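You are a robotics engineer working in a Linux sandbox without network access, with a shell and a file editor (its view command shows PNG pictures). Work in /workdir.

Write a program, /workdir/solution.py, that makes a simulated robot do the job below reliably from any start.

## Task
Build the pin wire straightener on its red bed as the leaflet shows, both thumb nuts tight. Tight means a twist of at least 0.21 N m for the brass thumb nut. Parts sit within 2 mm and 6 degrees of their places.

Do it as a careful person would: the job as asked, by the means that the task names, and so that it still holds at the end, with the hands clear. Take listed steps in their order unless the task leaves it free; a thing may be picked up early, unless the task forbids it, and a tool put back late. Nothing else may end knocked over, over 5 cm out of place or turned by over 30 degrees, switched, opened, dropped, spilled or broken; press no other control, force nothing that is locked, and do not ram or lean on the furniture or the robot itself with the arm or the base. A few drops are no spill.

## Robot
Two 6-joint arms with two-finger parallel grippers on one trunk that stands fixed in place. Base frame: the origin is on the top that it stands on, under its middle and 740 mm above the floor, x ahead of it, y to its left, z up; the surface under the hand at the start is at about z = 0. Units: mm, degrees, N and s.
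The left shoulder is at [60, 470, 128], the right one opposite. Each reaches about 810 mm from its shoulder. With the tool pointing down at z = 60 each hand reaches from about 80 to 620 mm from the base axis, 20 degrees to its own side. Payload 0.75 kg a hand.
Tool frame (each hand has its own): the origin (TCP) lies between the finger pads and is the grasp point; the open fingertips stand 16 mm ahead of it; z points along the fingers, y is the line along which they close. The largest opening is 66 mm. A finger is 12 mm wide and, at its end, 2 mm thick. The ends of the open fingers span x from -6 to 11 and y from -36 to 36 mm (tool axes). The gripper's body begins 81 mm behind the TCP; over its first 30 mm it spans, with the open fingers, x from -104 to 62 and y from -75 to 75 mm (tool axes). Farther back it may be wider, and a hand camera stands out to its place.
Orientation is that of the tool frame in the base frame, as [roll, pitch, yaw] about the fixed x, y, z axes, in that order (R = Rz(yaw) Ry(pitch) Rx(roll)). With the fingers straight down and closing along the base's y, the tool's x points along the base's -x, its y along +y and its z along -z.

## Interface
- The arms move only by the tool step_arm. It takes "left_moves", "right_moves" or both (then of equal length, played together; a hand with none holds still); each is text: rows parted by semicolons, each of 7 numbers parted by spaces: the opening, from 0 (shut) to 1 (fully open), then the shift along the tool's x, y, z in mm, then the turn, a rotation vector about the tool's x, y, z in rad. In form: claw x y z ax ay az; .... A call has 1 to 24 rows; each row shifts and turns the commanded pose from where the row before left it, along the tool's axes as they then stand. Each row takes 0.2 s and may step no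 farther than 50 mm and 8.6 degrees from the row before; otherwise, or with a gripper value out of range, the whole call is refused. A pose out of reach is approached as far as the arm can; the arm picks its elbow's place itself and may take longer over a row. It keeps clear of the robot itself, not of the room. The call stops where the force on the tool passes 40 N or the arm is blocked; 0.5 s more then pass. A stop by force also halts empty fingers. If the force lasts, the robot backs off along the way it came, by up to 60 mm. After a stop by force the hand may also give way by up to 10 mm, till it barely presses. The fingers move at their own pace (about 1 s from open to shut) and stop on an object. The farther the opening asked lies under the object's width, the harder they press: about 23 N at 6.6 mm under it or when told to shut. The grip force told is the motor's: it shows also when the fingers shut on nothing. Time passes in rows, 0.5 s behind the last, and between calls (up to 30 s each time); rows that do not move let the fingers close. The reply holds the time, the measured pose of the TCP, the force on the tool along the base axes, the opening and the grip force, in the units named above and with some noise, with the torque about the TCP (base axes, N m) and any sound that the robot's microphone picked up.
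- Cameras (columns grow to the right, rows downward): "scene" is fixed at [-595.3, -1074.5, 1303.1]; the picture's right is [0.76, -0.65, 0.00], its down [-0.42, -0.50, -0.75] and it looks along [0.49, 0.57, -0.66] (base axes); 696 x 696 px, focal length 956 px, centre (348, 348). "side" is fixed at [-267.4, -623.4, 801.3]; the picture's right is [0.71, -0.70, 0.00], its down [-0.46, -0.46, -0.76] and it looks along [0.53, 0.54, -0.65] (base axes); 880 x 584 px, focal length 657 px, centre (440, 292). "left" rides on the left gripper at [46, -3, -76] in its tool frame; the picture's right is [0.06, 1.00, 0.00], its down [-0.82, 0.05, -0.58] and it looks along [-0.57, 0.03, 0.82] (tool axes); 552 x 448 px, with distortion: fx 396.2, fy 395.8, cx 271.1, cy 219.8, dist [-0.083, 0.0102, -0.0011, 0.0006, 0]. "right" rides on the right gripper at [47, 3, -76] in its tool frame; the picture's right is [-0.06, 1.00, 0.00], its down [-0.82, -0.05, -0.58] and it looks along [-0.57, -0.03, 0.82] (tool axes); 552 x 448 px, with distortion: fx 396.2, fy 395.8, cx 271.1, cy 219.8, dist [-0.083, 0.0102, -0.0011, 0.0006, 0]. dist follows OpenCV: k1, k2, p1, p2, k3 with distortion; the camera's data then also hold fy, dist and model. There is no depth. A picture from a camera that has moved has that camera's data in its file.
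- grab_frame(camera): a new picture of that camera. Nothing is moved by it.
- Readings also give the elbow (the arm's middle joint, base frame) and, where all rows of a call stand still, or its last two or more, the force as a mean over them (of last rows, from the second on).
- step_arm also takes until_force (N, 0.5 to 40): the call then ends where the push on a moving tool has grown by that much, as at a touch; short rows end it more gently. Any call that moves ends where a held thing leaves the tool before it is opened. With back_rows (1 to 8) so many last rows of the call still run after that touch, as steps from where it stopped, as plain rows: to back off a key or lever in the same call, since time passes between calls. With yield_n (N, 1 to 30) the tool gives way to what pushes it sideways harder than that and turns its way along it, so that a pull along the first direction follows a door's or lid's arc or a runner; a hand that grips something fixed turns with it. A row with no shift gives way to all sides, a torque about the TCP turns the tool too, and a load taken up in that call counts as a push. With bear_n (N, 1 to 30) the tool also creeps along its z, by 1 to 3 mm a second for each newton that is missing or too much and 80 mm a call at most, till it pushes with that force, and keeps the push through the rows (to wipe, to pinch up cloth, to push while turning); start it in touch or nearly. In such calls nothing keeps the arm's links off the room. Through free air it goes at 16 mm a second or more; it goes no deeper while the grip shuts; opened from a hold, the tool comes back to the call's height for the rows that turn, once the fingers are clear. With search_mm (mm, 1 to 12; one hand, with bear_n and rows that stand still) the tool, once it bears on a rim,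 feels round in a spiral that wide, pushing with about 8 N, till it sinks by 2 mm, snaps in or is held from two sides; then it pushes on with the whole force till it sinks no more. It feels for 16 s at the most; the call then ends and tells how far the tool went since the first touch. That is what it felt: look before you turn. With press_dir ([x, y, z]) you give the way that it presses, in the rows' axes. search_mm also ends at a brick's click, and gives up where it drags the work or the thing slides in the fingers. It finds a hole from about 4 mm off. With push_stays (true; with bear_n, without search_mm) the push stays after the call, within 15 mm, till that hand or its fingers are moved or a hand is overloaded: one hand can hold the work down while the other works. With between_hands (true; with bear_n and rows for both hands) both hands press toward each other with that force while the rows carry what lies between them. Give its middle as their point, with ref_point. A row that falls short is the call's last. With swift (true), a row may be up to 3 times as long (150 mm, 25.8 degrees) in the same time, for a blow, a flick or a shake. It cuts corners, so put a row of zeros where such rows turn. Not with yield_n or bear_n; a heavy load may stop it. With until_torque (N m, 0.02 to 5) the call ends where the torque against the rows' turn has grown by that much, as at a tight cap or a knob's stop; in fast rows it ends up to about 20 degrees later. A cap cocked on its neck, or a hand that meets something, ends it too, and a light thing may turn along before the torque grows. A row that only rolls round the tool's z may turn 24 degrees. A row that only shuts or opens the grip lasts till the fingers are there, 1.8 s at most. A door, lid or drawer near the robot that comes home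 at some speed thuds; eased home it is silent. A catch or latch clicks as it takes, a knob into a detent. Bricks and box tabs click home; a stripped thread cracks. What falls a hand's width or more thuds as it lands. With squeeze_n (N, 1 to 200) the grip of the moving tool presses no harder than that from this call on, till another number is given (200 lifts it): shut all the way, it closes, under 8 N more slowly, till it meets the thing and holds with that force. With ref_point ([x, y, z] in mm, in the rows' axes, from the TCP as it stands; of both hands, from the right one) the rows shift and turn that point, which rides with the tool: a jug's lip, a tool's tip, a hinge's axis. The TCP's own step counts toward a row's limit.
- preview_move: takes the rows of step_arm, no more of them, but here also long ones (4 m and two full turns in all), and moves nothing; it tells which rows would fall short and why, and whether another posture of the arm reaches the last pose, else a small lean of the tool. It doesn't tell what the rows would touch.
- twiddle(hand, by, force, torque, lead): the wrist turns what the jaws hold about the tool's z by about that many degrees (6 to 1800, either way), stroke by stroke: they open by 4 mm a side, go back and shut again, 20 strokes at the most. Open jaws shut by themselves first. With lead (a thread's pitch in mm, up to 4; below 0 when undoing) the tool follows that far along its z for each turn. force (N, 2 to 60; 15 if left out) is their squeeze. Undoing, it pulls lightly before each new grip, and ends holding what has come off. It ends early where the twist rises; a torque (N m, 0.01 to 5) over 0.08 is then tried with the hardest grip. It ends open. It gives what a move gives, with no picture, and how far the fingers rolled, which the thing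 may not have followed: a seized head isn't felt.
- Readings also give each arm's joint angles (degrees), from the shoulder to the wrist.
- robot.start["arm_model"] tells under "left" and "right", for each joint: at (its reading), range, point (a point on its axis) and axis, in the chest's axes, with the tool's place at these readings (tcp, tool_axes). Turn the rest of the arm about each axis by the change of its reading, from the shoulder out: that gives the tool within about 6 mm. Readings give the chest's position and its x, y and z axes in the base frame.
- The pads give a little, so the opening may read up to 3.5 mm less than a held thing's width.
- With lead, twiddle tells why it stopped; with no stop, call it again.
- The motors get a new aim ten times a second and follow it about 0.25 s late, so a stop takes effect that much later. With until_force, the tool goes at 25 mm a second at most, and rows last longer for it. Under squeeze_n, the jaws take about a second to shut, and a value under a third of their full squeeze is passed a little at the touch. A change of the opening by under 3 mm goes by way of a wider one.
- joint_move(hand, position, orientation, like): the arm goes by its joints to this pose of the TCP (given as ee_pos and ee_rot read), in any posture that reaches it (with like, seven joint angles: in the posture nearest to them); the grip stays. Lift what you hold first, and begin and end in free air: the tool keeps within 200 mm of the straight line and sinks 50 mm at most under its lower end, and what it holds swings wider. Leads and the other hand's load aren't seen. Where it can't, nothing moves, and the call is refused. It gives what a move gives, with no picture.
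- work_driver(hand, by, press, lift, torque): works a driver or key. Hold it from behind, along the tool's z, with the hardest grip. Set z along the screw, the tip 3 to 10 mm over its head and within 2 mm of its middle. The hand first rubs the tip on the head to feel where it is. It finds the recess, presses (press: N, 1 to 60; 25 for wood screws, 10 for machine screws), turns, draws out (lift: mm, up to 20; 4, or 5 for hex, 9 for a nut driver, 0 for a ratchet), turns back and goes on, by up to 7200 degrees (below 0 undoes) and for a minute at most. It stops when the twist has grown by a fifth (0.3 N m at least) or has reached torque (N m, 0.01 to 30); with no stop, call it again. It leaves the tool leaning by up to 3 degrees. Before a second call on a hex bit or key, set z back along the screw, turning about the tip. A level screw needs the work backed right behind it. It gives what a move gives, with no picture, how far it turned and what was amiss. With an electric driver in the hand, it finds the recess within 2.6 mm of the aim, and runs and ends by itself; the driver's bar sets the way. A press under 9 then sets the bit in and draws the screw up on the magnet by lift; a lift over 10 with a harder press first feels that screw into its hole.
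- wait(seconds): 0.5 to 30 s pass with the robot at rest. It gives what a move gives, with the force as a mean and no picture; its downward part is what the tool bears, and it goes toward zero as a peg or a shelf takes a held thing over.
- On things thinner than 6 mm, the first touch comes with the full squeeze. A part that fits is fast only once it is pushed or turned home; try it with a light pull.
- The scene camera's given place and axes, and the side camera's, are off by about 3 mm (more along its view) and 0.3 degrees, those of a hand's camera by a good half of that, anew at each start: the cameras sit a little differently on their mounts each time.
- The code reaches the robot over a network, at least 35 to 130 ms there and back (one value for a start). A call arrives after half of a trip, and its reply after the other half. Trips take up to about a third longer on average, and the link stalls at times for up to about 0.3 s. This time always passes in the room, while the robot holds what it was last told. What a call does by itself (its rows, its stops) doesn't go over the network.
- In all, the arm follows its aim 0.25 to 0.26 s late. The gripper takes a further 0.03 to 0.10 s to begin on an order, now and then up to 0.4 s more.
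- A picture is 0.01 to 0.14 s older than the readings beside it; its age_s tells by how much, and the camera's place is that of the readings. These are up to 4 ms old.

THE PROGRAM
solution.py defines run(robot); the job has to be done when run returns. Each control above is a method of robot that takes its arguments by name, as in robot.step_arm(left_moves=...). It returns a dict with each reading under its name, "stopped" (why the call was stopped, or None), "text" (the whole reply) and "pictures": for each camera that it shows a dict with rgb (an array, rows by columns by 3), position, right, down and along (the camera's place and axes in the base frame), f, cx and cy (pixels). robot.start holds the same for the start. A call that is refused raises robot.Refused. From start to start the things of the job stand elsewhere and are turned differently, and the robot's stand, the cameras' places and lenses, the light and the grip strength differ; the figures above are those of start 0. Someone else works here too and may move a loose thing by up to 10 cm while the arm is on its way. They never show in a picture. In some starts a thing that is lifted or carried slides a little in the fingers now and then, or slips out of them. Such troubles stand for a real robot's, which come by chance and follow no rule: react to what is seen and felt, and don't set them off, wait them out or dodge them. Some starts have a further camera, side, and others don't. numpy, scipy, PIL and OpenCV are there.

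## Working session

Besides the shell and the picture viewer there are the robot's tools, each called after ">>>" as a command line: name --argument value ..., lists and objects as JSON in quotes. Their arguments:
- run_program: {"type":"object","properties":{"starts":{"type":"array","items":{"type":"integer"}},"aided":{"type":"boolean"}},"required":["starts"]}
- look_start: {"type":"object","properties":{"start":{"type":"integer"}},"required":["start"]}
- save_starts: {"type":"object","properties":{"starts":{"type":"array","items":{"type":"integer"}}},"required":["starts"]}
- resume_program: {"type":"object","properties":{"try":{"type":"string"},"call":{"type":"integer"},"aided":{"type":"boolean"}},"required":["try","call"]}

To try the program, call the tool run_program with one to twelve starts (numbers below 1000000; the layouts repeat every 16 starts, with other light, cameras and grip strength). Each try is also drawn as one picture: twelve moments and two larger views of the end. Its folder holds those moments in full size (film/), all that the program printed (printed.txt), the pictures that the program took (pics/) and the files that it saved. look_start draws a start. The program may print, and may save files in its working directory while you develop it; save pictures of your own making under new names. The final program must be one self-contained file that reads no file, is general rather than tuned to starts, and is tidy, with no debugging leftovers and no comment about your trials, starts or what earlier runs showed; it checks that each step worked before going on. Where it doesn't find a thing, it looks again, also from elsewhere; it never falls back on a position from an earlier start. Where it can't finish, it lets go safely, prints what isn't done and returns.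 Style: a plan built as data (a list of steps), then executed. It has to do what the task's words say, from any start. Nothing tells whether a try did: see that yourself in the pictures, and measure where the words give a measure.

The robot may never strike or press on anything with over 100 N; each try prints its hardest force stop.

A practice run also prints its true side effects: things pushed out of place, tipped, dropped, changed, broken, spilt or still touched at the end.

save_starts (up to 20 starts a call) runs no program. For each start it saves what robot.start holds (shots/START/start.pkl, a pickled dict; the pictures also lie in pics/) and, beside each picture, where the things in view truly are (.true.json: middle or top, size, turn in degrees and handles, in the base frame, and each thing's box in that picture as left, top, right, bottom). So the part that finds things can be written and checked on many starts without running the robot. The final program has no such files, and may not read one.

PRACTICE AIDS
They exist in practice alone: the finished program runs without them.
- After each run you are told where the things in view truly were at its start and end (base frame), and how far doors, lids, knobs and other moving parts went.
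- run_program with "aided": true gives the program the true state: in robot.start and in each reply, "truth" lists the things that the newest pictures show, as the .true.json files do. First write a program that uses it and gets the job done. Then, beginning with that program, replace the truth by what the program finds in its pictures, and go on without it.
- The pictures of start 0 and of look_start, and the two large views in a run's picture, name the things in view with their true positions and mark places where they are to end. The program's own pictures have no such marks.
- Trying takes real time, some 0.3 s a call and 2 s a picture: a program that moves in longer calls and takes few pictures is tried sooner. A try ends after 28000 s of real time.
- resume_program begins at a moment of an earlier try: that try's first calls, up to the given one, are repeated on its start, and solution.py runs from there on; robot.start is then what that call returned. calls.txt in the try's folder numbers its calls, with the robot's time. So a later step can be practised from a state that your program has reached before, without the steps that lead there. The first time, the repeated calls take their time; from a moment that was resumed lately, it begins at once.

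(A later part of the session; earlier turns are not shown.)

```bash
cd /workdir; cat src/10_core.py src/15_view.py
```

```text
"""Build the pin wire straightener on its red bed.

The arms' readings are some millimetres and degrees off, so each arm is first calibrated
with its hand camera against the five holes of the bare bed.  Every part is then looked at
just before it is taken, measured again in the fingers, steered over its place by feedback
on the readings, and looked at once more when it has been let go.

Units are mm and degrees.  Poses are 4 x 4 matrices in the base frame.
"""
import itertools
from dataclasses import dataclass

import cv2
import numpy as np
from scipy.optimize import least_squares
from scipy.spatial.transform import Rotation

# ---------------------------------------------------------------------------------------
# The kit.  Places are given in the bed's frame, whose origin is on the table under its middle.
# ---------------------------------------------------------------------------------------

HOLES = np.array([(17.5, -56), (-17.5, -28), (17.5, 0), (-17.5, 28), (17.5, 56)])
STUDS = np.array([(0.0, -98), (0.0, 98)])
HOLE_RADIUS, HOLE_FLOOR, BED_TOP = 5.1, 6.0, 20.0
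POST_TOP, THREAD_START, STUD_TOP = 48.0, 61.5, 68.0
PLATE_HOLES, PLATE_BORES = np.vstack([HOLES, STUDS]), [5.6] * 5 + [4.6] * 2
RACK_SLOTS = np.array([(0.0, y) for y in (-84, -42, 0, 42, 84)])
RACK_FLOOR, RACK_TOP, STAND_TOP = 8.0, 26.0, 18.0
LEAFLET_WIDTH, LEAFLET_HEIGHT, LEAFLET_SETBACK, LEAFLET_DEPTH = 420.0, 273.0, 130.0, 195.0
# The share of the table that belongs to this kit: beyond it are walls and another kit.
WORK_DEPTH, WORK_LEFT, WORK_RIGHT = 400.0, 610.0, -520.0


@dataclass(frozen=True)
class Kind:
    """A kind of part.  A part's frame has its origin in the middle of its top face."""
    name: str
    count: int
    width: float
    length: float
    height: float
    grip: float  # how far under the top face the fingertips hold it
    face: float = 0.0  # radius of the top face of a round part
    bore: float = 0.0
    brass: bool = False


AXLE = Kind("axle", 5, 10, 10, 52, grip=22, face=3.7)
SPACER = Kind("spacer", 5, 19, 19, 9, grip=8, face=9.4, bore=5.5, brass=True)
ROLLER = Kind("roller", 5, 36, 36, 18, grip=17, face=17.8, bore=5.5)
PLATE = Kind("bridge plate", 1, 54, 228, 6, grip=6.5)
NUT = Kind("thumb nut", 2, 28, 28, 17, grip=11, face=13.3, bore=4.2, brass=True)
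RINGS = (SPACER, ROLLER, NUT)


@dataclass(eq=False)
class Part:
    kind: Kind
    pose: np.ndarray
    quality: float = 1.0
    built: bool = False

    @property
    def place(self):
        return self.pose[:3, 3]

    @property
    def foot(self):
        return apply(self.pose, -UP * self.kind.height)

    @property
    def tumbled(self):
        """Whether a ring lies otherwise than flat on the table."""
        return self.kind in RINGS and (self.pose[2, 2] < 0.997 or abs(self.place[2] - self.kind.height) > 3)


class Trouble(Exception):
    """An attempt went wrong; the step may be tried again."""


# ---------------------------------------------------------------------------------------
# Geometry
# ---------------------------------------------------------------------------------------

UP = np.array([0.0, 0.0, 1.0])


def turn(axis, degrees):
    """Pose(s) turned about one coordinate axis."""
    angle = np.radians(degrees)
    i = "xyz".index(axis)
    j, k = (i + 1) % 3, (i + 2) % 3
    pose = np.zeros(np.shape(angle) + (4, 4))
    pose[..., i, i] = pose[..., 3, 3] = 1
    pose[..., j, j] = pose[..., k, k] = np.cos(angle)
    pose[..., k, j], pose[..., j, k] = np.sin(angle), -np.sin(angle)
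    return pose


def shift(offset):
    """Pose(s) shifted by an offset."""
    offset = np.asarray(offset, float)
    pose = np.tile(np.eye(4), offset.shape[:-1] + (1, 1))
    pose[..., :3, 3] = offset
    return pose


def nudge(offset, degrees):
    """A pose from an offset and a rotation vector."""
    pose = shift(offset)
    pose[:3, :3] = Rotation.from_rotvec(np.radians(degrees)).as_matrix()
    return pose


def flat_pose(x, y, yaw):
    return shift([x, y, 0]) @ turn("z", yaw)


def inverse(pose):
    return np.linalg.inv(pose)


def apply(pose, points):
    """Points carried by one pose, or by each of several."""
    points = np.asarray(points, float)
    origin = pose[..., :3, 3] if points.ndim == 1 else pose[..., None, :3, 3]
    return points @ np.swapaxes(pose[..., :3, :3], -1, -2) + origin


def at_height(xy, z):
    xy = np.asarray(xy, float)[..., :2]
    return np.concatenate([xy, np.full(xy.shape[:-1] + (1,), float(z))], axis=-1)


def norm(vectors):
    return np.linalg.norm(vectors, axis=-1)


def angle_of(pose):
    """How far a pose is turned, in degrees."""
    cosine = (np.trace(pose[..., :3, :3], axis1=-2, axis2=-1) - 1) / 2
    return np.degrees(np.arccos(np.clip(cosine, -1, 1)))


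def yaw_of(pose):
    return np.degrees(np.arctan2(pose[1, 0], pose[0, 0]))


def tool_pose(place, yaw, lean=0.0, point=(0, 0, 0)):
    """The tool pointing down, leaning towards the heading `yaw`, with its `point` at `place`."""
    attitude = turn("z", yaw) @ turn("y", 180 - np.asarray(lean, float))
    return shift(place) @ attitude @ shift(-np.asarray(point, float))


# ---------------------------------------------------------------------------------------
# Pictures
# ---------------------------------------------------------------------------------------

FINGER_TIP = 16.5


def camera_pose(picture):
    pose = shift(picture["position"])
    axes = np.column_stack([picture["right"], picture["down"], picture["along"]])
    pose[:3, :3] = Rotation.from_matrix(axes).as_matrix()
    return pose


def finger_points(opening, back, end=(-2.5, 9.5)):
    """Points on both fingers' outlines, at these distances behind their tips (tool frame)."""
    back = np.asarray(back, float)
    flare = np.minimum(back, 62)
    low, high, thick = np.minimum(end[0], -2.5 - 0.18 * flare), np.maximum(end[1], 9.5 + 0.3 * flare), 2.5 + 0.33 * flare
    points = [np.column_stack([low + across * (high - low), opening / 2 + deep * thick, FINGER_TIP - back])
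              for across in np.linspace(0, 1, 4) for deep in (0, 1)]
    return np.array([np.vstack(points) * [1, sign, 1] for sign in (1, -1)])


class View:
    """A picture with its camera.  A hand camera's pose follows its arm's calibration."""

    def __init__(self, picture, arm=None, q=None, opening=None):
        self.picture, self.arm, self.q, self.opening = picture, arm, q, opening
        self.image = cv2.GaussianBlur(picture["rgb"], (0, 0), 0.6)
        self.focal = np.array([picture["f"], picture.get("fy", picture["f"])])
        self.centre = np.array([picture["cx"], picture["cy"]])
        self.distortion = np.array(picture.get("dist", np.zeros(5)), float)
        self.clear = np.full(self.image.shape[:2], 255, np.uint8)
        self.update()

    def update(self):
        if self.arm is None:
            self.pose = camera_pose(self.picture)
            return
        self.tool = self.arm.pose_at(self.q)
        self.pose = self.tool @ self.arm.camera_in_tool()
        self.clear[:] = 255
        for finger in finger_points(self.opening, [0, 25, 50, 62]):
            local = apply(inverse(self.arm.camera_in_tool()), finger)
            outline = cv2.convexHull(self.pixels(local).astype(np.int32))
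            cv2.fillConvexPoly(self.clear, outline, 0)
            cv2.polylines(self.clear, [outline], True, 0, 7)

    def pixels(self, local):
        """Pixels of points in the camera's frame."""
        xy = local[..., :2] / np.maximum(local[..., 2:], 1.0)
        x, y = np.moveaxis(xy, -1, 0)
        k1, k2, p1, p2, _ = self.distortion
        r2 = np.minimum(x * x + y * y, 2.0)
        skew = np.stack([2 * p1 * x * y + p2 * (r2 + 2 * x * x), p1 * (r2 + 2 * y * y) + 2 * p2 * x * y], axis=-1)
        return (xy * (1 + k1 * r2 + k2 * r2 * r2)[..., None] + np.clip(skew, -0.01, 0.01)) * self.focal + self.centre

    def project(self, points):
        return self.pixels((points - self.pose[:3, 3]) @ self.pose[:3, :3])

    def on_level(self, pixels, z):
        """Where the rays of pixels meet the height z."""
        flat = (np.reshape(pixels, (-1, 1, 2)) - self.centre) / self.focal
        flat = cv2.undistortPoints(flat, np.eye(3), self.distortion).reshape(-1, 2)
        rays = at_height(flat, 1) @ self.pose[:3, :3].T
        return self.pose[:3, 3] + rays * ((z - self.pose[2, 3]) / np.minimum(rays[:, 2:], -1e-3))

    def sample(self, pixels, image=None):
        """Colours at pixels, and whether each is in the picture and clear of the fingers."""
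        image = self.image.astype(np.float32) if image is None else image
        shape = np.shape(pixels)[:-1]
        grid = np.clip(np.reshape(pixels, (shape[0], -1, 2)), -9, 9999).astype(np.float32)
        colours = cv2.remap(image, grid, None, cv2.INTER_LINEAR)
        seen = cv2.remap(self.clear, grid, None, cv2.INTER_LINEAR) == 255
        return colours.reshape(shape + image.shape[2:]), seen.reshape(shape)

    def shows(self, poses, points):
        """How well this camera would show each point from each of some poses, from 0 to 1."""
        local = apply(inverse(poses), points)
        _, seen = self.sample(self.pixels(local), self.clear)
        return seen * (local[..., 2] > 50) * np.clip((520 - norm(local)) / 170, 0, 1)

    def colours(self, points):
        return self.sample(self.project(points))


def is_red(colours):
    red, green, blue = np.moveaxis(colours.astype(np.float32), -1, 0)
    return (red > 1.75 * green) & (red > 1.75 * blue) & (red > 35)


def circle(radius, z=0.0, count=48):
    """An outline: points on a level circle, and a second point just beyond each."""
    angles = np.linspace(0, 2 * np.pi, count, endpoint=False) + np.array([[0], [0.01]])
    return np.stack([radius * np.cos(angles), radius * np.sin(angles), np.full_like(angles, z)], axis=-1)


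def find_edges(view, outline, reach):
    """The strongest edge within `reach` pixels across each point of an outline."""
    pixels, beyond = view.project(outline)
    normals = (beyond - pixels)[:, ::-1] * [1, -1]
    normals /= norm(normals)[:, None] + 1e-12
    offsets = np.arange(-reach - 1, reach + 1.01, 0.5)
    colours, seen = view.sample(pixels[:, None] + offsets[:, None] * normals[:, None])
    slope = norm(colours[:, 2:] - colours[:, :-2])
    peak, rows = slope[:, 1:-1].argmax(axis=1) + 1, np.arange(len(pixels))
    before, top, after = (slope[rows, peak + i] for i in (-1, 0, 1))
    offset = offsets[peak + 1] + 0.25 * (before - after) / np.minimum(before - 2 * top + after, -1e-6)
    seen = seen.all(axis=1)
    return pixels + offset[:, None] * normals, normals, seen & (top > 3) & (top >= np.maximum(before, after)), seen


def fit_outline(views, outline_at, guess, spread, reaches=(5, 3, 2)):
    """Fit the parameters of an outline to the edges in some views.

    Gives the parameters and the share of the visible outline that lies on an edge.
    """
    guess = best = np.array(guess, float)
    for reach in reaches:
        edges = [find_edges(view, outline_at(best), reach) for view in views]

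        def misses(values):
            points = outline_at(values)[0]
            return np.concatenate([((view.project(points) - pixels) * normals).sum(axis=1)[found]
                                   for view, (pixels, normals, found, _) in zip(views, edges)])

        for _ in range(3):
            miss = misses(best)
            slopes = np.column_stack([(misses(best + step) - miss) / 1e-3 for step in np.diag(spread) * 1e-3])
            weights = 1 / (1 + (miss / (0.25 * reach)) ** 2) ** 2
            hessian = (slopes.T * weights) @ slopes + np.eye(len(best))
            best = best - spread * np.linalg.solve(hessian, slopes.T @ (weights * miss) + (best - guess) / spread)
    visible = sum(seen.sum() for *_, seen in edges)
    scale = views[0].focal[0] / norm(outline_at(best)[0].mean(axis=0) - views[0].pose[:3, 3])
    return best, (np.abs(misses(best)) < max(0.9, 0.45 * scale)).sum() / max(visible, 0.4 * len(edges[0][3]))
```

```bash
cd /workdir; cat src/20_arm.py
```

```text
# ---------------------------------------------------------------------------------------
# An arm
# ---------------------------------------------------------------------------------------

FULL_OPENING = 66.0
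JOINT_LOW = np.array([-170, -88, 14, -85, 12, -168])
JOINT_HIGH = np.array([170, 78, 162, 85, 122, 168])
# How far each joint rests from its aim after turning forward, and after turning back.
LAG_FORWARD = np.array([-0.15, -0.25, -0.55, -0.2, -0.25, -0.2])
LAG_BACK = np.array([0.15, 1.45, 0.6, 0.2, 0.25, 0.2])
STIFFNESS = 800.0  # N of push per radian that the aim lies under what the tool touches, as seen from the shoulder
# What calibration may find: joint offsets, camera shift and turn, base shift and tilt.
ERROR_SPREAD = np.array([1.0] * 3 + [3.0] * 3 + [1.5] * 3 + [0.15] * 3 + [5.0] * 3 + [0.4] * 2)


class Arm:
    """Kinematics, calibration and motion of one arm.

    Joint angles are those of the ideal linkage that gives the read pose.  The methods take and
    give true poses: the read ones corrected by the calibration in `errors`.
    """

    def __init__(self, robot, hand):
        self.robot, self.hand = robot, hand
        self.side = 1 if hand == "left" else -1
        model = robot.start["arm_model"][hand]
        points = np.array(model["point"])
        self.shoulder = points[1] + robot.start["chest position"]
        self.links = norm(np.diff([points[1], points[3], points[5], model["tcp"]], axis=0))
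        self.errors = np.zeros(len(ERROR_SPREAD))
        self.opening = FULL_OPENING
        self.held = None
        self.biases = [np.zeros(3)]
        self.lag = (LAG_FORWARD + LAG_BACK) / 2
        self.reply = robot.start
        picture = robot.start["pictures"][hand]
        self.mount = inverse(self._read_pose()) @ camera_pose(picture)
        self.mount[:3, 3] = 46.45, -2.8 * self.side, -76.1
        self.biases = [(camera_pose(picture) @ inverse(self.mount) - self._read_pose())[:3, 3]]
        self.q = self._solve(self._read_pose())

    # Kinematics

    def frames(self, q):
        """The ideal linkage's elbow, wrist and tool poses."""
        a, b, c, d, e, f = np.moveaxis(q, -1, 0)
        upper, fore, hand = (shift(UP * length) for length in self.links)
        elbow = shift(self.shoulder) @ turn("z", a) @ turn("y", b) @ upper
        wrist = elbow @ turn("y", c) @ fore
        return elbow, wrist, wrist @ turn("z", d) @ turn("y", e) @ turn("z", f) @ hand

    def _solve(self, pose):
        """The ideal linkage's joint angles, elbow up; NaN well beyond its reach."""
        upper, fore, hand = self.links
        x, y, z = np.moveaxis(apply(pose, -UP * hand) - self.shoulder, -1, 0)
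        cosine = (x * x + y * y + z * z - upper ** 2 - fore ** 2) / (2 * upper * fore)
        c = np.where(cosine < 1.02, np.arccos(np.clip(cosine, -1, 1)), np.nan)
        b = np.arctan2(np.hypot(x, y), z) - np.arctan2(fore * np.sin(c), upper + fore * np.cos(c))
        a, b, c = np.degrees([np.arctan2(y, x), b, c])
        w = turn("y", -b - c) @ turn("z", -a) @ pose
        wrist = np.degrees([np.arctan2(w[..., 1, 2], w[..., 0, 2]),
                            np.arctan2(np.hypot(w[..., 0, 2], w[..., 1, 2]), w[..., 2, 2]),
                            np.arctan2(w[..., 2, 1], -w[..., 2, 0])])
        return np.stack([a, b, c, *wrist], axis=-1)

    def _base(self, errors):
        return nudge(self.shoulder + errors[12:15], [*errors[15:], 0]) @ shift(-self.shoulder)

    def pose_at(self, q, errors=None):
        errors = self.errors if errors is None else errors
        return self._base(errors) @ self.frames(q + errors[:6])[2]

    def camera_in_tool(self, errors=None):
        errors = self.errors if errors is None else errors
        return shift(errors[6:9]) @ self.mount @ nudge([0, 0, 0], errors[9:12])

    def joints_for(self, pose):
        return self._solve(inverse(self._base(self.errors)) @ pose) - self.errors[:6]

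    def reaches(self, pose, spare=0.0):
        q = self.joints_for(pose)
        return np.all((q > JOINT_LOW + spare) & (q < JOINT_HIGH - spare), axis=-1)

    def heading_to(self, place):
        offset = np.asarray(place)[:2] - self.shoulder[:2]
        return np.degrees(np.arctan2(offset[1], offset[0]))

    # Readings

    def _read_pose(self):
        pose = shift(self.reply[self.hand + "_ee_pos"] + np.mean(self.biases, axis=0))
        pose[:3, :3] = Rotation.from_euler("xyz", self.reply[self.hand + "_ee_rot"], degrees=True).as_matrix()
        return pose

    @property
    def pose(self):
        return self.pose_at(self.q)

    @property
    def width(self):
        return self.reply[self.hand + "_grip_width"]

    @property
    def push(self):
        """The upward force on the tool, which the joints' friction hardly blurs."""
        return self.reply[self.hand + "_contact_force"][2]

    @property
    def twist(self):
        """The torque that holds the tool back from turning clockwise, in N m."""
        return self.reply[self.hand + "_ft_torque"][2]

    def _take_reply(self, reply, aims):
        """Note the readings, and where in its play each joint now rests."""
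        self.reply = reply
        before, self.q = self.q, self._solve(self._read_pose())
        steps = np.diff(np.vstack([before - self.lag, aims]), axis=0)
        expected, travel = self.lag, 0
        for step in steps:
            last, expected = expected, np.clip(expected - step, LAG_FORWARD, LAG_BACK)
            travel = travel + np.abs(step + expected - last)
        moved, asked = self.q - before, steps.sum(axis=0)
        lag = np.clip(self.q - aims[-1], LAG_FORWARD, LAG_BACK)
        lag = np.where((moved > 0.2) & (asked > 0), LAG_FORWARD, lag)
        lag = np.where((moved < -0.2) & (asked < 0), LAG_BACK, lag)
        self.lag = np.where((travel > 2) & (not reply["stopped"]), expected, lag)
        TRACE(self, before, aims[-1])

    def look(self):
        """A picture taken at rest."""
        self.rest()
        picture = self.robot.grab_frame(camera=self.hand)["pictures"][self.hand]
        return View(picture, self, self._solve(camera_pose(picture) @ inverse(self.mount)), self.width)

    def learn_bias(self, view):
        """The position reading has a constant bias that the camera's data do not have."""
        self.biases.append(self.frames(view.q)[2][:3, 3] - self.reply[self.hand + "_ee_pos"])

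    # Motion

    def _rows(self, aims):
        poses = self.frames(np.vstack([self.q - self.lag, aims]))[2]
        steps = inverse(poses[:-1]) @ poses[1:]
        turns = Rotation.from_matrix(steps[:, :3, :3]).as_rotvec()
        rows = np.column_stack([np.full(len(steps), self.opening / FULL_OPENING), steps[:, :3, 3], turns])
        return {self.hand + "_moves": ";".join(" ".join(f"{v:.5f}" for v in row) for row in rows)}

    def send(self, aims, **options):
        """Lead the aim through a list of joint angles."""
        aims = np.array(aims)
        if not np.isfinite(aims).all():
            raise Trouble("a pose is out of reach")
        for chunk in np.array_split(aims, -(-len(aims) // 24)):
            try:
                reply = self.robot.step_arm(**self._rows(chunk), **options)
            except self.robot.Refused as refusal:
                raise Trouble(f"a move was refused ({refusal})") from refusal
            self._take_reply(reply, chunk)
            if self.reply["stopped"]:
                break
        return self.reply

    def rest(self, rows=1, **options):
        return self.send([self.q - self.lag] * rows, **options)

    def set_opening(self, opening, rows=1, **options):
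        self.opening = float(np.clip(opening, 0, FULL_OPENING))
        return self.rest(rows, **options)

    def _aim_for(self, goal, heading):
        """The aim that brings the joints to `goal` when they arrive turning the way of `heading`."""
        edge = np.where(heading > 0, LAG_FORWARD, LAG_BACK)
        return goal - self.lag - (edge - self.lag) * np.clip(np.abs(heading) / 0.12, 0, 1)

    def follow(self, path, pace=40.0, **options):
        """Move along a dense path of joint angles that starts at the present ones, easing in and out."""
        poses = self.frames(path)[2]
        steps = inverse(poses[:-1]) @ poses[1:]
        effort = np.append(0, np.cumsum(np.maximum(norm(steps[:, :3, 3]) / pace, angle_of(steps) / 6.5) + 1e-9))
        count = int(np.ceil(effort[-1])) + (2 if effort[-1] > 0.5 else 0)
        speed = np.minimum(1, np.minimum(np.arange(1, count + 1), np.arange(count, 0, -1)) / 3)
        along = np.cumsum(speed) / speed.sum() * effort[-1]
        goals = np.column_stack([np.interp(along, effort, joint) for joint in path.T])
        lead = self._aim_for(path[-1], path[-1] - path[int(0.7 * (len(path) - 1))]) - path[-1]
        blend = np.minimum(1, np.arange(1, count + 1) / min(count, 3))[:, None]
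        return self.send(goals - self.lag * (1 - blend) + lead * blend, **options)

    def line_to(self, pose):
        """Joint angles along the straight line to a pose."""
        start, share = self.pose, np.linspace(0, 1, 12)[:, None]
        poses = shift(start[:3, 3] + share * (pose[:3, 3] - start[:3, 3]))
        spin = Rotation.from_matrix(pose[:3, :3] @ start[:3, :3].T).as_rotvec()
        poses[:, :3, :3] = Rotation.from_rotvec(share * spin).as_matrix() @ start[:3, :3]
        path = self.joints_for(poses)
        if not np.all(np.abs(np.diff(path, axis=0)) < 45):
            raise Trouble("a pose is out of reach")
        return path

    def move(self, pose, pace=20.0, **options):
        return self.follow(self.line_to(pose), pace, **options)

    def steer(self, pose):
        """One small step towards a pose that takes up most of the play of each joint that has to reverse."""
        goal = self.joints_for(pose)
        self.send([0.6 * self._aim_for(goal, goal - self.q) + 0.4 * (goal - self.lag)])

    def ease(self, wanted=2.0):
        """Raise the aim by as much as makes the tool push harder than wanted."""
        if self.push > wanted + 2:
            rise = (self.push - wanted) * norm((self.pose[:3, 3] - self.shoulder)[:2]) / STIFFNESS
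            self.send([self.joints_for(shift(UP * rise) @ self.pose) - self.lag])

    def retreat(self, pose):
        """Move to a pose, and make sure that the tool has risen that far."""
        for _ in range(3):
            self.move(pose, 10)
            if self.pose[2, 3] > pose[2, 3] - 10:
                break

    def lift(self, rise):
        self.retreat(shift(UP * rise) @ self.pose)

    def roll(self, degrees, pace, **options):
        """Turn the last joint alone; clockwise from above is positive."""
        shares = np.linspace(0, 1, 1 + int(np.ceil(abs(degrees) / pace + 1e-6)))[1:, None]
        return self.send(self.q - self.lag + shares * [0, 0, 0, 0, 0, degrees], **options)
```

```bash
cd /workdir; cat src/35_find.py src/37_calib.py
```

```text
# ---------------------------------------------------------------------------------------
# Finding the parts
# ---------------------------------------------------------------------------------------

class TopView:
    """The level z around a place as seen from straight above, searched for circles."""

    def __init__(self, view, z, middle=None, reach=330, step=1.25):
        self.step = step
        middle = view.on_level(view.centre - [0, 50], z)[0] if middle is None else middle
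        span = np.arange(-reach, reach + self.step, self.step)
        self.grid = at_height(np.stack(np.meshgrid(middle[0] + span, middle[1] + span), axis=-1), z)
        index = np.indices(self.grid.shape[:2], np.float32) / 8
        coarse = view.project(self.grid[::8, ::8]).astype(np.float32)
        colours, seen = view.sample(cv2.remap(coarse, index[1], index[0], cv2.INTER_LINEAR, borderValue=(-9, -9)))
        seen &= (self.grid - view.pose[:3, 3]) @ view.pose[:3, 2] > 20
        tones = np.log(cv2.GaussianBlur(colours, (0, 0), 0.7) + 12)
        self.paleness = tones.min(axis=-1)
        gx, gy = (cv2.Sobel(tones, -1, *order) / 8 for order in ((1, 0), (0, 1)))
        # Each pixel's edge direction as a doubled angle (cosine, sine), faded where the edge is weak.
        field = np.stack([(gx * gx - gy * gy).sum(axis=-1), (2 * gx * gy).sum(axis=-1)])
        self.field = field * cv2.erode(seen.astype(np.uint8), np.ones((5, 5))) / (np.hypot(*field) + 0.03 ** 2)

    def roundness(self, radius):
        """For each pixel, how well the edges around it form a circle of this radius."""
        radius /= self.step
        span = np.arange(-int(radius + 3), int(radius + 3) + 1)
        spokes = span + 1j * span[:, None]
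        weights = np.exp(-0.5 * ((np.abs(spokes) - radius) / 0.6) ** 2)
        kernel = weights * np.exp(2j * np.angle(spokes)) / weights.sum()
        return cv2.filter2D(self.field[0], -1, kernel.real) + cv2.filter2D(self.field[1], -1, kernel.imag)

    def pale_disc(self, radius):
        """For each pixel, how much paler most of a disc is than most of what lies around it."""
        def around(distance):
            offsets = np.rint(circle(distance / self.step, count=12)[0, :, :2]).astype(int)
            return np.sort([np.roll(self.paleness, offset, (0, 1)) for offset in offsets], axis=0)

        return around(radius - 1.3)[2] - around(radius + 2.3)[8]

    def peaks(self, score, threshold, most):
        """Places of the highest local maxima of a score."""
        found = (score > threshold) & (score == cv2.dilate(score, np.ones((7, 7))))
        return self.grid[found][np.argsort(-score[found])[:most]]


def circles(middles, radii, count=32):
    """An outline of several level circles."""
    radii = np.broadcast_to(radii, len(middles))
    return np.concatenate([circle(radius, count=count) + middle for middle, radius in zip(middles, radii)], axis=1)


def polygon(corners, count=24):
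    """An outline along a closed polygon."""
    shares = np.linspace(0.04, 0.96, count) + np.array([[0], [1e-3]])
    return np.concatenate([a + shares[..., None] * (b - a) for a, b in zip(corners, np.roll(corners, -1, 0))], axis=1)


def face_outline(kind):
    """The edges of a part's top face, in its own frame."""
    if kind is PLATE:
        return circles(at_height(PLATE_HOLES, 0), PLATE_BORES)
    return circles(np.zeros((2, 3)), [kind.face, kind.bore or kind.face], 56)


def colour_around(view, pose, radius):
    """The median colour on a circle, or None if little of it is in view."""
    colours, seen = view.colours(apply(pose, circle(radius)[0]))
    return np.median(colours[seen], axis=0) + 1 if seen.sum() > 12 else None


def is_brass(colour):
    return colour is not None and colour[2] < 0.55 * colour[1] and colour[1] > 0.6 * colour[0]


def is_grey(colour):
    return colour is not None and colour[2] > 0.82 * colour[1] and colour[1] > 0.85 * colour[0]


def has_colour_of(kind, view, face):
    """Whether a face has its kind's colour.  The plate's has to hide the red bed."""
    if kind is PLATE:
        colours, seen = view.colours(apply(face, at_height(np.mgrid[-22:23:4, -105:106:5].reshape(2, -1).T, 0)))
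        return np.sum(is_red(colours) & seen) < 0.08 * seen.sum()
    colour = colour_around(view, face, (kind.face + kind.bore) / 2)
    return is_brass(colour) if kind.brass else is_grey(colour)


def find_rings(view, rings, middle=None, reach=330):
    """Rings that lie on the table: the kind, the middle of the face and the quality of each."""
    top, found = TopView(view, 13, middle, reach), []
    for ring in rings:
        outline = face_outline(ring)
        for peak in top.peaks(np.minimum(top.roundness(ring.face), top.roundness(ring.bore) + 0.1), 0.55, 10):
            guess = view.on_level(view.project(peak), ring.height)[0]
            reaches = np.array([2, 1.5]) * max(1, 250 / norm(guess - view.pose[:3, 3]))
            place, quality = fit_outline([view], lambda xyz: outline + xyz, guess, [4, 4, 4], reaches)
            if quality > 0.7 and has_colour_of(ring, view, shift(place)):
                found.append((ring, view.on_level(view.project(place), ring.height)[0], quality))
    return found


def fit_face(view, kind, pose, reach=3.0):
    """The pose of a ring's or the plate's top face near a guess, and the share of its edges that were found.

    A ring is kept on its level: its chamfers make its size too unsure to tell its distance.
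    """
    scale = view.focal[0] / norm(pose[:3, 3] - view.pose[:3, 3])
    reaches = np.maximum(np.array([reach, reach / 2, 0.8, 0.6]) * scale, 2)
    if kind is PLATE:
        def moved(v):
            return pose @ nudge(v[:3], v[3:6])

        values, support = fit_outline([view], lambda v: apply(moved(v), circles(at_height(PLATE_HOLES, 0), PLATE_BORES + v[6])),
                                      np.zeros(7), np.array([2, 2, 1, 0.5, 0.1, 1, 0.2]), reaches)
        return moved(values), support
    values, support = fit_outline([view], lambda v: apply(pose, circles(at_height([v[:2]] * 2, 0), v[2:], 56)),
                                  [0, 0, kind.face, kind.bore], np.array([2, 2, 0.05, 0.05]), reaches)
    return pose @ shift([*values[:2], 0]), support


def find_face(view, kind, guess, reach):
    """Like fit_face, for a ring that may be as far as `reach` from the guess, or a plate that may have tipped."""
    if kind is PLATE:
        fits = [fit_face(view, PLATE, guess @ turn("x", pitch), 6 if pitch == 0 else 4) for pitch in (0, -3, 3, -6, 6, -9, 9, -12, 12)]
    else:
        top = TopView(view, guess[2, 3], guess[:3, 3], reach + kind.face + 5, 0.8)
        peaks = top.peaks(top.roundness(kind.face) + top.roundness(kind.bore), 0.4, 3)
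        offsets = [np.zeros(3)] + [peak - guess[:3, 3] for peak in peaks if 1.5 < norm(peak - guess[:3, 3]) < reach]
        fits = [fit_face(view, kind, shift(offset) @ guess) for offset in offsets]
    return max(fits, key=lambda fit: fit[1])


def fit_tumbled(views, ring, spot):
    """The face of a ring at any height and tilt whose bore the first view shows at a spot, and the share of its edges found."""
    pixel = views[0].project(spot)
    places = np.vstack([views[0].on_level(pixel, z) for z in np.arange(ring.height - 4, 88, 2.5)])
    tilts = np.arange(-42, 43, 7)
    attitudes = (turn("x", tilts)[:, None] @ turn("y", tilts)).reshape(-1, 4, 4)
    poses, contrast = (shift(places)[:, None] @ attitudes).reshape(-1, 4, 4), 0
    bands = [apply(poses, circles(np.zeros((2, 3)), [ring.face + margin, ring.bore + margin], 20)[0]) for margin in (-0.9, 0.9)]
    for view in views:
        tones = np.log(view.image + np.float32(12))
        (inner, seen), (outer, _) = (view.sample(view.project(band), tones) for band in bands)
        contrast = contrast + (np.minimum(norm(inner - outer), 0.35) * seen).sum(axis=1)

    def refine(pose):
        def moved(v):
            return pose @ nudge(v[:3], [*v[3:], 0])

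        values, support = fit_outline(views, lambda v: apply(moved(v), face_outline(ring)), np.zeros(5), np.array([3, 3, 5, 8, 8]), (3, 2, 2))
        return moved(values), support

    return max(map(refine, poses[np.argsort(-contrast)[:4]]), key=lambda fit: fit[1])


def find_bores(view, ring):
    """Places, on some level, of what could be the bore of a ring however it lies."""
    top = TopView(view, 30)
    return [peak for peak in top.peaks(top.roundness(ring.bore), 0.45, 40) if has_colour_of(ring, view, shift(peak))]


def match_pattern(spots, pattern, tolerance):
    """The pose (x, y, yaw) that lays most points of a pattern on spots, and how many it lays there."""
    spots, pattern = spots[:, :2] @ [1, 1j], pattern @ [1, 1j]
    best, most = None, 0
    for i, j in itertools.combinations(range(len(pattern)), 2):
        spins = (spots[None] - spots[:, None]) / (pattern[j] - pattern[i])
        for a, b in np.argwhere(np.abs(np.abs(spins) - 1) * abs(pattern[j] - pattern[i]) < tolerance):
            spin = spins[a, b] / abs(spins[a, b])
            origin = (spots[a] + spots[b] - spin * (pattern[i] + pattern[j])) / 2
            gaps = np.abs(origin + spin * pattern - spots[:, None]).min(axis=0)
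            score = np.sum((gaps < tolerance) * (1 - 0.1 * gaps / tolerance))
            if score > most:
                best, most = np.array([origin.real, origin.imag, np.degrees(np.angle(spin))]), score
    return best, int(np.ceil(most))


def find_axle_tops(view, z):
    """Places of what looks like the top of an axle at the height z."""
    top = TopView(view, z)
    return [spot for spot in top.peaks(top.roundness(4.5) * (top.pale_disc(AXLE.face) > 0.12), 0.5, 30)
            if is_grey(colour_around(view, shift(spot), 2))]


def find_axle_top(view, place, reach):
    """The middle of an axle's top face within reach of a place, on its level, or None."""
    top = TopView(view, place[2], place, reach + 10, 0.6)
    peaks = [peak for peak in top.peaks(top.pale_disc(AXLE.face), 0.12, 20)
             if norm(peak - place) < reach and is_grey(colour_around(view, shift(peak), 2))]
    if not peaks:
        return None
    # The rim's highlight is cut off at the face's own shade, so that it doesn't pull the middle aside.
    top = TopView(view, place[2], peaks[0], 10, 0.2)
    spokes = norm(top.grid - peaks[0])
    shade = np.median(top.paleness[spokes < 2])
    kernel = (np.clip((AXLE.face - spokes) / 0.4, -1, 1) * (spokes < AXLE.face * 2 ** 0.5))[20:-20, 20:-20]
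    score = cv2.filter2D(np.clip(top.paleness - shade, -0.5, -0.05), -1, kernel - (kernel != 0) * kernel[kernel != 0].mean())
    return top.grid[spokes < 3][score[spokes < 3].argmax()]


def find_axle_foot(view, foot, hole):
    """The middle of a held axle's foot, on the level of a guess, from its edge against the dark hole; or None."""
    towards = turn("z", np.degrees(np.arctan2(*(view.pose[:3, 3] - foot)[1::-1])))
    places = foot + np.arange(-12, 12, 0.1)[:, None] * towards[:3, 0]
    edges = places[:, None] + apply(towards @ turn("z", np.arange(-30, 31, 10)), [4.9, 0, 1.5])
    shade = np.log(view.colours(edges)[0].sum(axis=-1) + 30).mean(axis=1)
    against_hole = norm(view.on_level(view.project(edges[:, 3]), hole[2]) - hole) < HOLE_RADIUS - 1.2
    contrast = (np.roll(shade, 4) - np.roll(shade, -4)) * against_hole
    best = contrast[5:-5].argmax() + 5
    LOG("  foot", contrast[best], (places[best] - foot) @ towards[:3, 0], against_hole.sum())
    return places[best] if contrast[best] > 0.5 and against_hole[[best - 2, best + 2]].all() else None


def find_plate_holes(view, z):
    """Places of what looks like a hole of the bridge plate, if its face is at the height z."""
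    top = TopView(view, z)
    return [spot for spot in top.peaks(top.roundness(5.2), 0.5, 20) if is_grey(colour_around(view, shift(spot), 8))]


def find_leaflet(views):
    """The pose of the middle of the leaflet's foot edge: the large pale sheet that leans back."""
    slope = np.hypot(LEAFLET_SETBACK, LEAFLET_HEIGHT)
    shades = [np.log(cv2.morphologyEx(view.image.min(axis=2), cv2.MORPH_CLOSE, np.ones((7, 7))) + np.float32(20))
              for view in views]

    def border(margin):
        across, up = LEAFLET_WIDTH / 2 + margin, np.array([-margin, slope + margin]) / slope
        corners = [(u * LEAFLET_SETBACK, a, u * LEAFLET_HEIGHT) for u, a in zip(up[[0, 0, 1, 1]], [-across, across, across, -across])]
        return polygon(np.array(corners), 7)[0]

    best = np.array([450.0, 0, 0])
    for step, counts in ((20, (11, 22, 5)), (7, (4, 4, 4)), (2, (4, 4, 4))):
        axes = [value + step * scale * np.arange(-n, n + 1) for value, scale, n in zip(best, (1, 1, 0.3), counts)]
        poses = np.stack(np.meshgrid(*axes), axis=-1).reshape(-1, 3)
        frames, contrast = shift(at_height(poses, 0)) @ turn("z", poses[:, 2]), 0
        for view, shade in zip(views, shades):
            if view.arm is None or step < 20:
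                inside, outside = (view.project(apply(frames, border(m))) for m in (-step - 1, step + 1))
                (pale, seen), (dark, also_seen) = view.sample(inside, shade), view.sample(outside, shade)
                contrast = contrast + (np.clip(pale - dark, 0, 1) * seen * also_seen).sum(axis=1)
        best = poses[contrast.argmax()]
    return flat_pose(*best)


# ---------------------------------------------------------------------------------------
# Finding the bed, and calibrating the arms on it
# ---------------------------------------------------------------------------------------

def bed_candidates(views):
    """Poses of red patches that could be the bed, the likeliest first."""
    found = []
    for view in views:
        count, labels = cv2.connectedComponents((is_red(view.image) & (view.clear > 0)).astype(np.uint8))
        for label in np.flatnonzero(np.bincount(labels.ravel())[1:] > 300) + 1:
            outline = max(cv2.findContours((labels == label).astype(np.uint8), cv2.RETR_EXTERNAL,
                                           cv2.CHAIN_APPROX_NONE)[0], key=len)
            points = view.on_level(outline, BED_TOP - 4)[:, :2].astype(np.float32)
            middle, sides, _ = cv2.minAreaRect(points)
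            misfit = abs(max(sides) - 290) + 2 * abs(min(sides) - 110)
            if 60 < middle[0] < 600 and abs(middle[1]) < 600:
                found.append((misfit, middle))
    return [flat_pose(*middle, 0) for _, middle in sorted(found)]


def find_holes(view, bed, trusted):
    """The pixels of the bed's five holes in the order of HOLES (NaN where hidden), or None.

    Unless the bed's pose is `trusted`, all five have to be in view.
    """
    top, spots = TopView(view, BED_TOP, bed[:3, 3], 180), []
    for peak in top.peaks(top.roundness(HOLE_RADIUS), 0.5, 15):
        (x, y, radius), support = fit_outline([view], lambda v: circle(v[2], BED_TOP) + [v[0], v[1], 0],
                                              [*peak[:2], HOLE_RADIUS], [3, 3, 1], (3, 2))
        paint, seen = view.colours(circle(8.5)[0] + peak)
        if support > 0.8 and abs(radius - HOLE_RADIUS) < 1.1 and np.mean(is_red(paint) & seen) > 0.8:
            spots.append((x, y, BED_TOP))
    spots = np.reshape(spots, (-1, 3))
    fitted, count = match_pattern(spots, HOLES, 8.0)
    if count < (3 if trusted else 5):
        return None
    gaps = norm(apply(flat_pose(*fitted) if count == 5 else bed, at_height(HOLES, BED_TOP)) - spots[:, None])
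    pixels = np.where(gaps.min(axis=0)[:, None] < 8, view.project(spots[gaps.argmin(axis=0)]), np.nan)
    return pixels if np.isfinite(pixels).sum() >= 6 else None


def calibrate(arms, sightings, bed):
    """Fit the arms' errors and the bed's pose to (view, hole pixels) pairs; gives that pose and the misfit."""
    size = len(ERROR_SPREAD)

    def misses(values):
        holes = apply(flat_pose(*values[:3]), at_height(HOLES, BED_TOP))
        result = []
        for arm, scaled in zip(arms, values[3:].reshape(-1, size)):
            own = [(view, pixels) for view, pixels in sightings if view.arm is arm]
            if own:
                errors = scaled * ERROR_SPREAD
                cameras = arm.pose_at(np.array([view.q for view, _ in own]), errors) @ arm.camera_in_tool(errors)
                seen = own[0][0].pixels(apply(inverse(cameras), holes))
                result.append(np.nan_to_num(seen - [pixels for _, pixels in own]).ravel() / 0.25)
        return np.concatenate(result + [values[3:]])

    values = np.concatenate([bed[:2, 3], [yaw_of(bed)]] + [arm.errors / ERROR_SPREAD for arm in arms])
    values = least_squares(misses, values, max_nfev=8).x
    fit = least_squares(misses, values, loss="soft_l1", f_scale=2, max_nfev=15)
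    for arm, scaled in zip(arms, fit.x[3:].reshape(-1, size)):
        arm.errors = scaled * ERROR_SPREAD
    return flat_pose(*fit.x[:3]), 0.25 * np.median(np.abs(fit.fun[:10 * len(sightings)]))
```

```bash
cd /workdir; cat src/40_bench.py
```

```text
# ---------------------------------------------------------------------------------------
# What stands on the table, and how far a hand keeps from it
# ---------------------------------------------------------------------------------------

class Solid:
    """A box with rounded upright edges, given by the pose of the middle of its top."""

    def __init__(self, top, size, rounding=0.0):
        self.to_local = inverse(top @ shift([0, 0, -size[2] / 2]))
        self.half, self.rounding = np.array(size) / 2 - [rounding, rounding, 0], rounding
        self.top = top[2, 3] if top[2, 2] > 0.999 else np.inf

    def distance(self, points):
        def beyond(a, b):
            return np.hypot(np.maximum(a, 0), np.maximum(b, 0)) + np.minimum(np.maximum(a, b), 0)

        x, y, z = np.moveaxis(np.abs(apply(self.to_local, points)) - self.half, -1, 0)
        return beyond(beyond(x, y) - self.rounding, z)


def block(frame, x, y, top, width, length, rounding=0.0):
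    """A solid that stands on the table."""
    return Solid(frame @ shift([x, y, top]), [width, length, top + 50], rounding)


def pillar(frame, x, y, top, radius):
    return block(frame, x, y, top, 2 * radius, 2 * radius, radius)


def slope(frame, foot, head, thickness, width):
    """A solid that leans from its foot (x, z) to its head (x, z)."""
    run, rise = np.subtract(head, foot)
    top = frame @ shift([head[0], 0, head[1]]) @ turn("y", np.degrees(np.arctan2(run, rise)))
    return Solid(top, [thickness, width, np.hypot(run, rise)])


def box_points(low, high, counts):
    return np.array(list(itertools.product(*map(np.linspace, low, high, counts))))


HAND_BODY = np.vstack([box_points((-32, -75, -111), (32, 75, -81), (3, 7, 2)),
                       box_points((-110, -25, -140), (-45, 25, -81), (3, 3, 2)),
                       box_points((-25, -40, -225), (25, 40, -140), (2, 3, 3)),
                       box_points((33, -15, -95), (62, 15, -63), (2, 2, 2))])


def hand_points(opening, held=None):
    """Points on the hand and on what it holds, in the tool's frame."""
    fingers = finger_points(opening, [0, 5, 10, 16, 23, 32, 45, 62, 80], (-5.0, 10.5))
    points = [fingers.reshape(-1, 3), HAND_BODY]
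    if held is not None:
        half = np.array([held.kind.width, held.kind.length, 0]) / 2
        points.append(apply(held.pose, box_points(-half - UP * held.kind.height, half, (2, 7, 2))))
    return np.vstack(points)


class Bench:
    """The places of the bed, the leaflet, the rack, the plate's stand and the parts."""

    def __init__(self, shoulders):
        self.shoulders = shoulders
        self.bed = self.leaflet = self.rack = self.stand = None
        self.parts = []

    def loose(self, kind):
        return [part for part in self.parts if part.kind is kind and not part.built]

    def in_work_area(self, points, margin=0.0):
        x, y = np.moveaxis(np.asarray(points)[..., :2] - self.bed[:2, 3], -1, 0)
        return (x < WORK_DEPTH - margin) & (y < WORK_LEFT - margin) & (y > WORK_RIGHT + margin)

    def on_fixture(self, place):
        """Whether a place lies on the bed, the rack or the plate's stand, or under the leaflet."""
        areas = [(self.bed, 47, 139), (self.rack, 20, 106), (self.stand, 27, 88),
                 (self.leaflet @ shift([300, 0, 0]), 300, LEAFLET_WIDTH / 2)]
        return any(frame is not None and np.all(np.abs(apply(inverse(frame), place)[:2]) < half) for frame, *half in areas)

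    def solids(self, without=None):
        base, bed = np.eye(4), self.bed
        solids = [pillar(base, 0, 0, 58, 51), pillar(base, 0, 0, 95, 40), slope(base, (0, 60), (-160, 600), 44, 60),
                  slope(self.leaflet, (0, 0), (LEAFLET_SETBACK, LEAFLET_HEIGHT), 16, LEAFLET_WIDTH + 16),
                  slope(self.leaflet, (LEAFLET_DEPTH, 0), (LEAFLET_SETBACK - 20, LEAFLET_HEIGHT - 40), 30, LEAFLET_WIDTH + 16)]
        for x, y, _ in self.shoulders:
            solids += [pillar(base, x, y, 90, 68), Solid(shift([x, y, 200]), [196, 196, 110], 98)]
        if bed is not None:
            area = shift(bed[:3, 3])
            solids += [block(area, WORK_DEPTH + 100, 0, 900, 200, 3000), block(area, 0, WORK_LEFT + 100, 900, 3000, 200),
                       block(area, 0, WORK_RIGHT - 200, 105, 400, 400),
                       block(bed, 0, 0, 11, 94, 278), block(bed, 0, 0, BED_TOP, 80, 228)]
            for x, y in STUDS:
                solids += [block(bed, x, y, POST_TOP, 28, 20), pillar(bed, x, y, STUD_TOP, 4)]
        if self.rack is not None:
            solids.append(block(self.rack, 0, 0, RACK_TOP, 40, 212))
        if self.stand is not None:
            solids.append(block(self.stand, 0, 0, 8, 58, 178))
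        for part in self.parts:
            if part is not without:
                kind = part.kind
                solids.append(Solid(part.pose, [kind.width, kind.length, kind.height], kind.width / 2 * (kind.face > 0)))
        return solids


def clearance(arm, q, points, solids, cap):
    """For each row of joint angles, how far the arm and the points on its hand keep from the solids, up to `cap`."""
    elbow, wrist, _ = (frame[:, :3, 3] for frame in arm.frames(q))
    tools = arm.pose_at(q)
    places = np.concatenate([apply(tools, points), np.linspace(elbow, wrist, 5, axis=1)], axis=1).astype(np.float32)
    radii = np.append(np.zeros(len(points)), [62, 50, 45, 45, 45])
    middles = places.mean(axis=1)
    spans = (norm(places - middles[:, None]) + radii).max(axis=1)
    nearest = np.full(len(q), float(cap))
    for solid in solids:
        rows = solid.distance(middles) - spans < nearest
        columns = (places[..., 2].min(axis=0) - radii < solid.top + cap)
        if rows.any() and columns.any():
            gaps = solid.distance(places[rows][:, columns]) - radii[columns]
            nearest[rows] = np.minimum(nearest[rows], gaps.min(axis=1))
    return nearest


# ---------------------------------------------------------------------------------------
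# Choosing how to hold a part
# ---------------------------------------------------------------------------------------

LEANS = np.arange(-45, 41, 5.0)
LOOK_BACK, LIFT, HOVER = 55.0, 45.0, 22.0
PICK_GAP = 12.0  # how much wider than a part the fingers open
TIP = np.array([3.0, 0.0, FINGER_TIP])
HEAVY_REACH = 555.0  # how far out the middle of the hand may be for the shoulder to lift the plate
PLATE_LEAN = 20.0  # leaning more, the fingers hold the plate by their corners alone and it tips


def pick_opening(part):
    return part.kind.width + (7.0 if part.tumbled else PICK_GAP)


def release_opening(kind):
    return kind.width + (5.0 if kind is ROLLER else PICK_GAP)


def held_pose(part, lean, spin=0.0):
    """Where a part is to sit in the tool's frame: its grip on the middle of the pads."""
    grip = 0.6 * part.kind.height if part.tumbled else part.kind.grip
    dip = max(np.sin(np.radians(lean)) * (corner - TIP[0]) for corner in (-2, 10))
    return shift(TIP) @ turn("y", lean - 180) @ turn("z", spin) @ shift(UP * (grip - dip))


@dataclass
class Stance:
    """How an arm stands when the part that it holds is at a pose."""
    arm: Arm
    held: np.ndarray  # the part in the tool's frame
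    spin: float  # how far a round part is turned about its axis
    cost: float = 0.0

    def tool(self, pose):
        return pose @ turn("z", self.spin) @ inverse(self.held)


def best_stance(arm, held, part, solids, rise, shunned=()):
    """The cheapest stance in which to leave a part at its pose coming from `rise` above, or with no rise to take it.

    Tool poses like the `shunned` ones cost more.
    """
    spins = np.zeros(1) if part.kind is PLATE else np.arange(0, 360, 7.5)
    tools = Stance(arm, held, spins).tool(part.pose)
    ways = [shift(UP * share * (rise or LIFT)) @ tools for share in (0, 0.5, 1)]
    if not rise:
        ways += [tools @ shift(-UP * LOOK_BACK * share) for share in (0.5, 1)]
    q = arm.joints_for(np.stack(ways, axis=1))
    room = np.minimum(q - JOINT_LOW, JOINT_HIGH - q).min(axis=1)
    costs = np.where(room.min(axis=1) > 0, 0.0, np.inf)
    if part.kind is PLATE:
        reach = norm((apply(tools, -UP * arm.links[2] / 2) - arm.shoulder)[:, :2])
        costs += np.where(reach < HEAVY_REACH, 0.1 * np.maximum(reach - 500, 0), np.inf)
    rows = np.flatnonzero(np.isfinite(costs))
    if len(rows):
        level = max(apply(tools[rows[0]], TIP)[2], part.place[2] - part.kind.height + 0.5)
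        points = hand_points(release_opening(part.kind) if rise else pick_opening(part))
        gap = clearance(arm, q[rows].reshape(-1, 6), points, [solid for solid in solids if solid.top > level], 12)
        gap = np.minimum(gap.reshape(len(rows), -1).min(axis=1), apply(tools[rows], HAND_BODY)[..., 2].min(axis=1))
        if part.tumbled and not rise:
            lowest = apply(tools[rows], points)[..., 2].min(axis=1)
            gap = np.minimum(gap, 2 + np.minimum(lowest, clearance(arm, q[rows, 0], points, solids, 12)))
        costs[rows] += np.where(gap > 0, 60 / (np.maximum(gap, 0) + 1), np.inf)
        costs[rows] += 0.25 * np.maximum(25 - room[rows], 0).sum(axis=1) + 0.015 * np.abs(q[rows, 0, 5])
        # A nearly straight elbow makes fine moves shaky.
        costs[rows] += (0.012 if rise else 0.003) * np.maximum(70 - q[rows, 0, 2], 0) ** 2
        for other in shunned:
            costs[rows] += 25 * np.exp(-(angle_of(inverse(other) @ tools[rows]) / 30) ** 2)
    return Stance(arm, held, spins[costs.argmin()], costs.min())


def plan_transfer(arms, bench, part, goal, rise, shunned=()):
    """The cheapest pair of stances in which one arm takes a part and leaves it at a goal, and its cost."""
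    solids, best, least = bench.solids(without=part), None, np.inf
    for lean in sorted(LEANS, key=abs):
        if least < 11 + 0.2 * abs(lean) or (part.kind is PLATE and abs(lean) > PLATE_LEAN):
            break
        for arm, spin in itertools.product(arms, (90, -90) if part.kind is PLATE else (0,)):
            held = held_pose(part, lean, spin)
            take = best_stance(arm, held, part, solids, 0, shunned)
            cost = take.cost + 0.2 * abs(lean)
            if cost + 4 < least:
                leave = best_stance(arm, held, Part(part.kind, goal), solids, rise)
                if cost + leave.cost < least:
                    best, least = (take, leave), cost + leave.cost
    return best, least


def free_spots(bench, kind, near):
    """Poses in which a part could stand on the table with room for a hand, the nearest to a place first."""
    places = at_height(np.mgrid[120:560:20, -600:600:20].reshape(2, -1).T, kind.height)
    places = places[bench.in_work_area(places, 100)]
    places = places[np.argsort(norm(places - near))]
    yaws = [0, -30, 30] if kind is PLATE else [0]
    spots = (shift(places)[:, None] @ turn("z", yaws)).reshape(-1, 4, 4)
    spine = np.linspace([0, -0.5, 0], [0, 0.5, 0], 7) * (kind.length - kind.width) + UP * (4 - kind.height)
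    solids = bench.solids() + [pillar(np.eye(4), x, y, 90, 145) for x, y, _ in bench.shoulders]
    room = np.min([solid.distance(apply(spots, spine)) for solid in solids], axis=(0, 2)) - kind.width / 2
    chosen = []
    for spot in spots[room > 30]:
        if all(norm((spot - other)[:3, 3]) > 50 or angle_of(inverse(other) @ spot) > 1 for other in chosen):
            chosen.append(spot)
    return chosen
```

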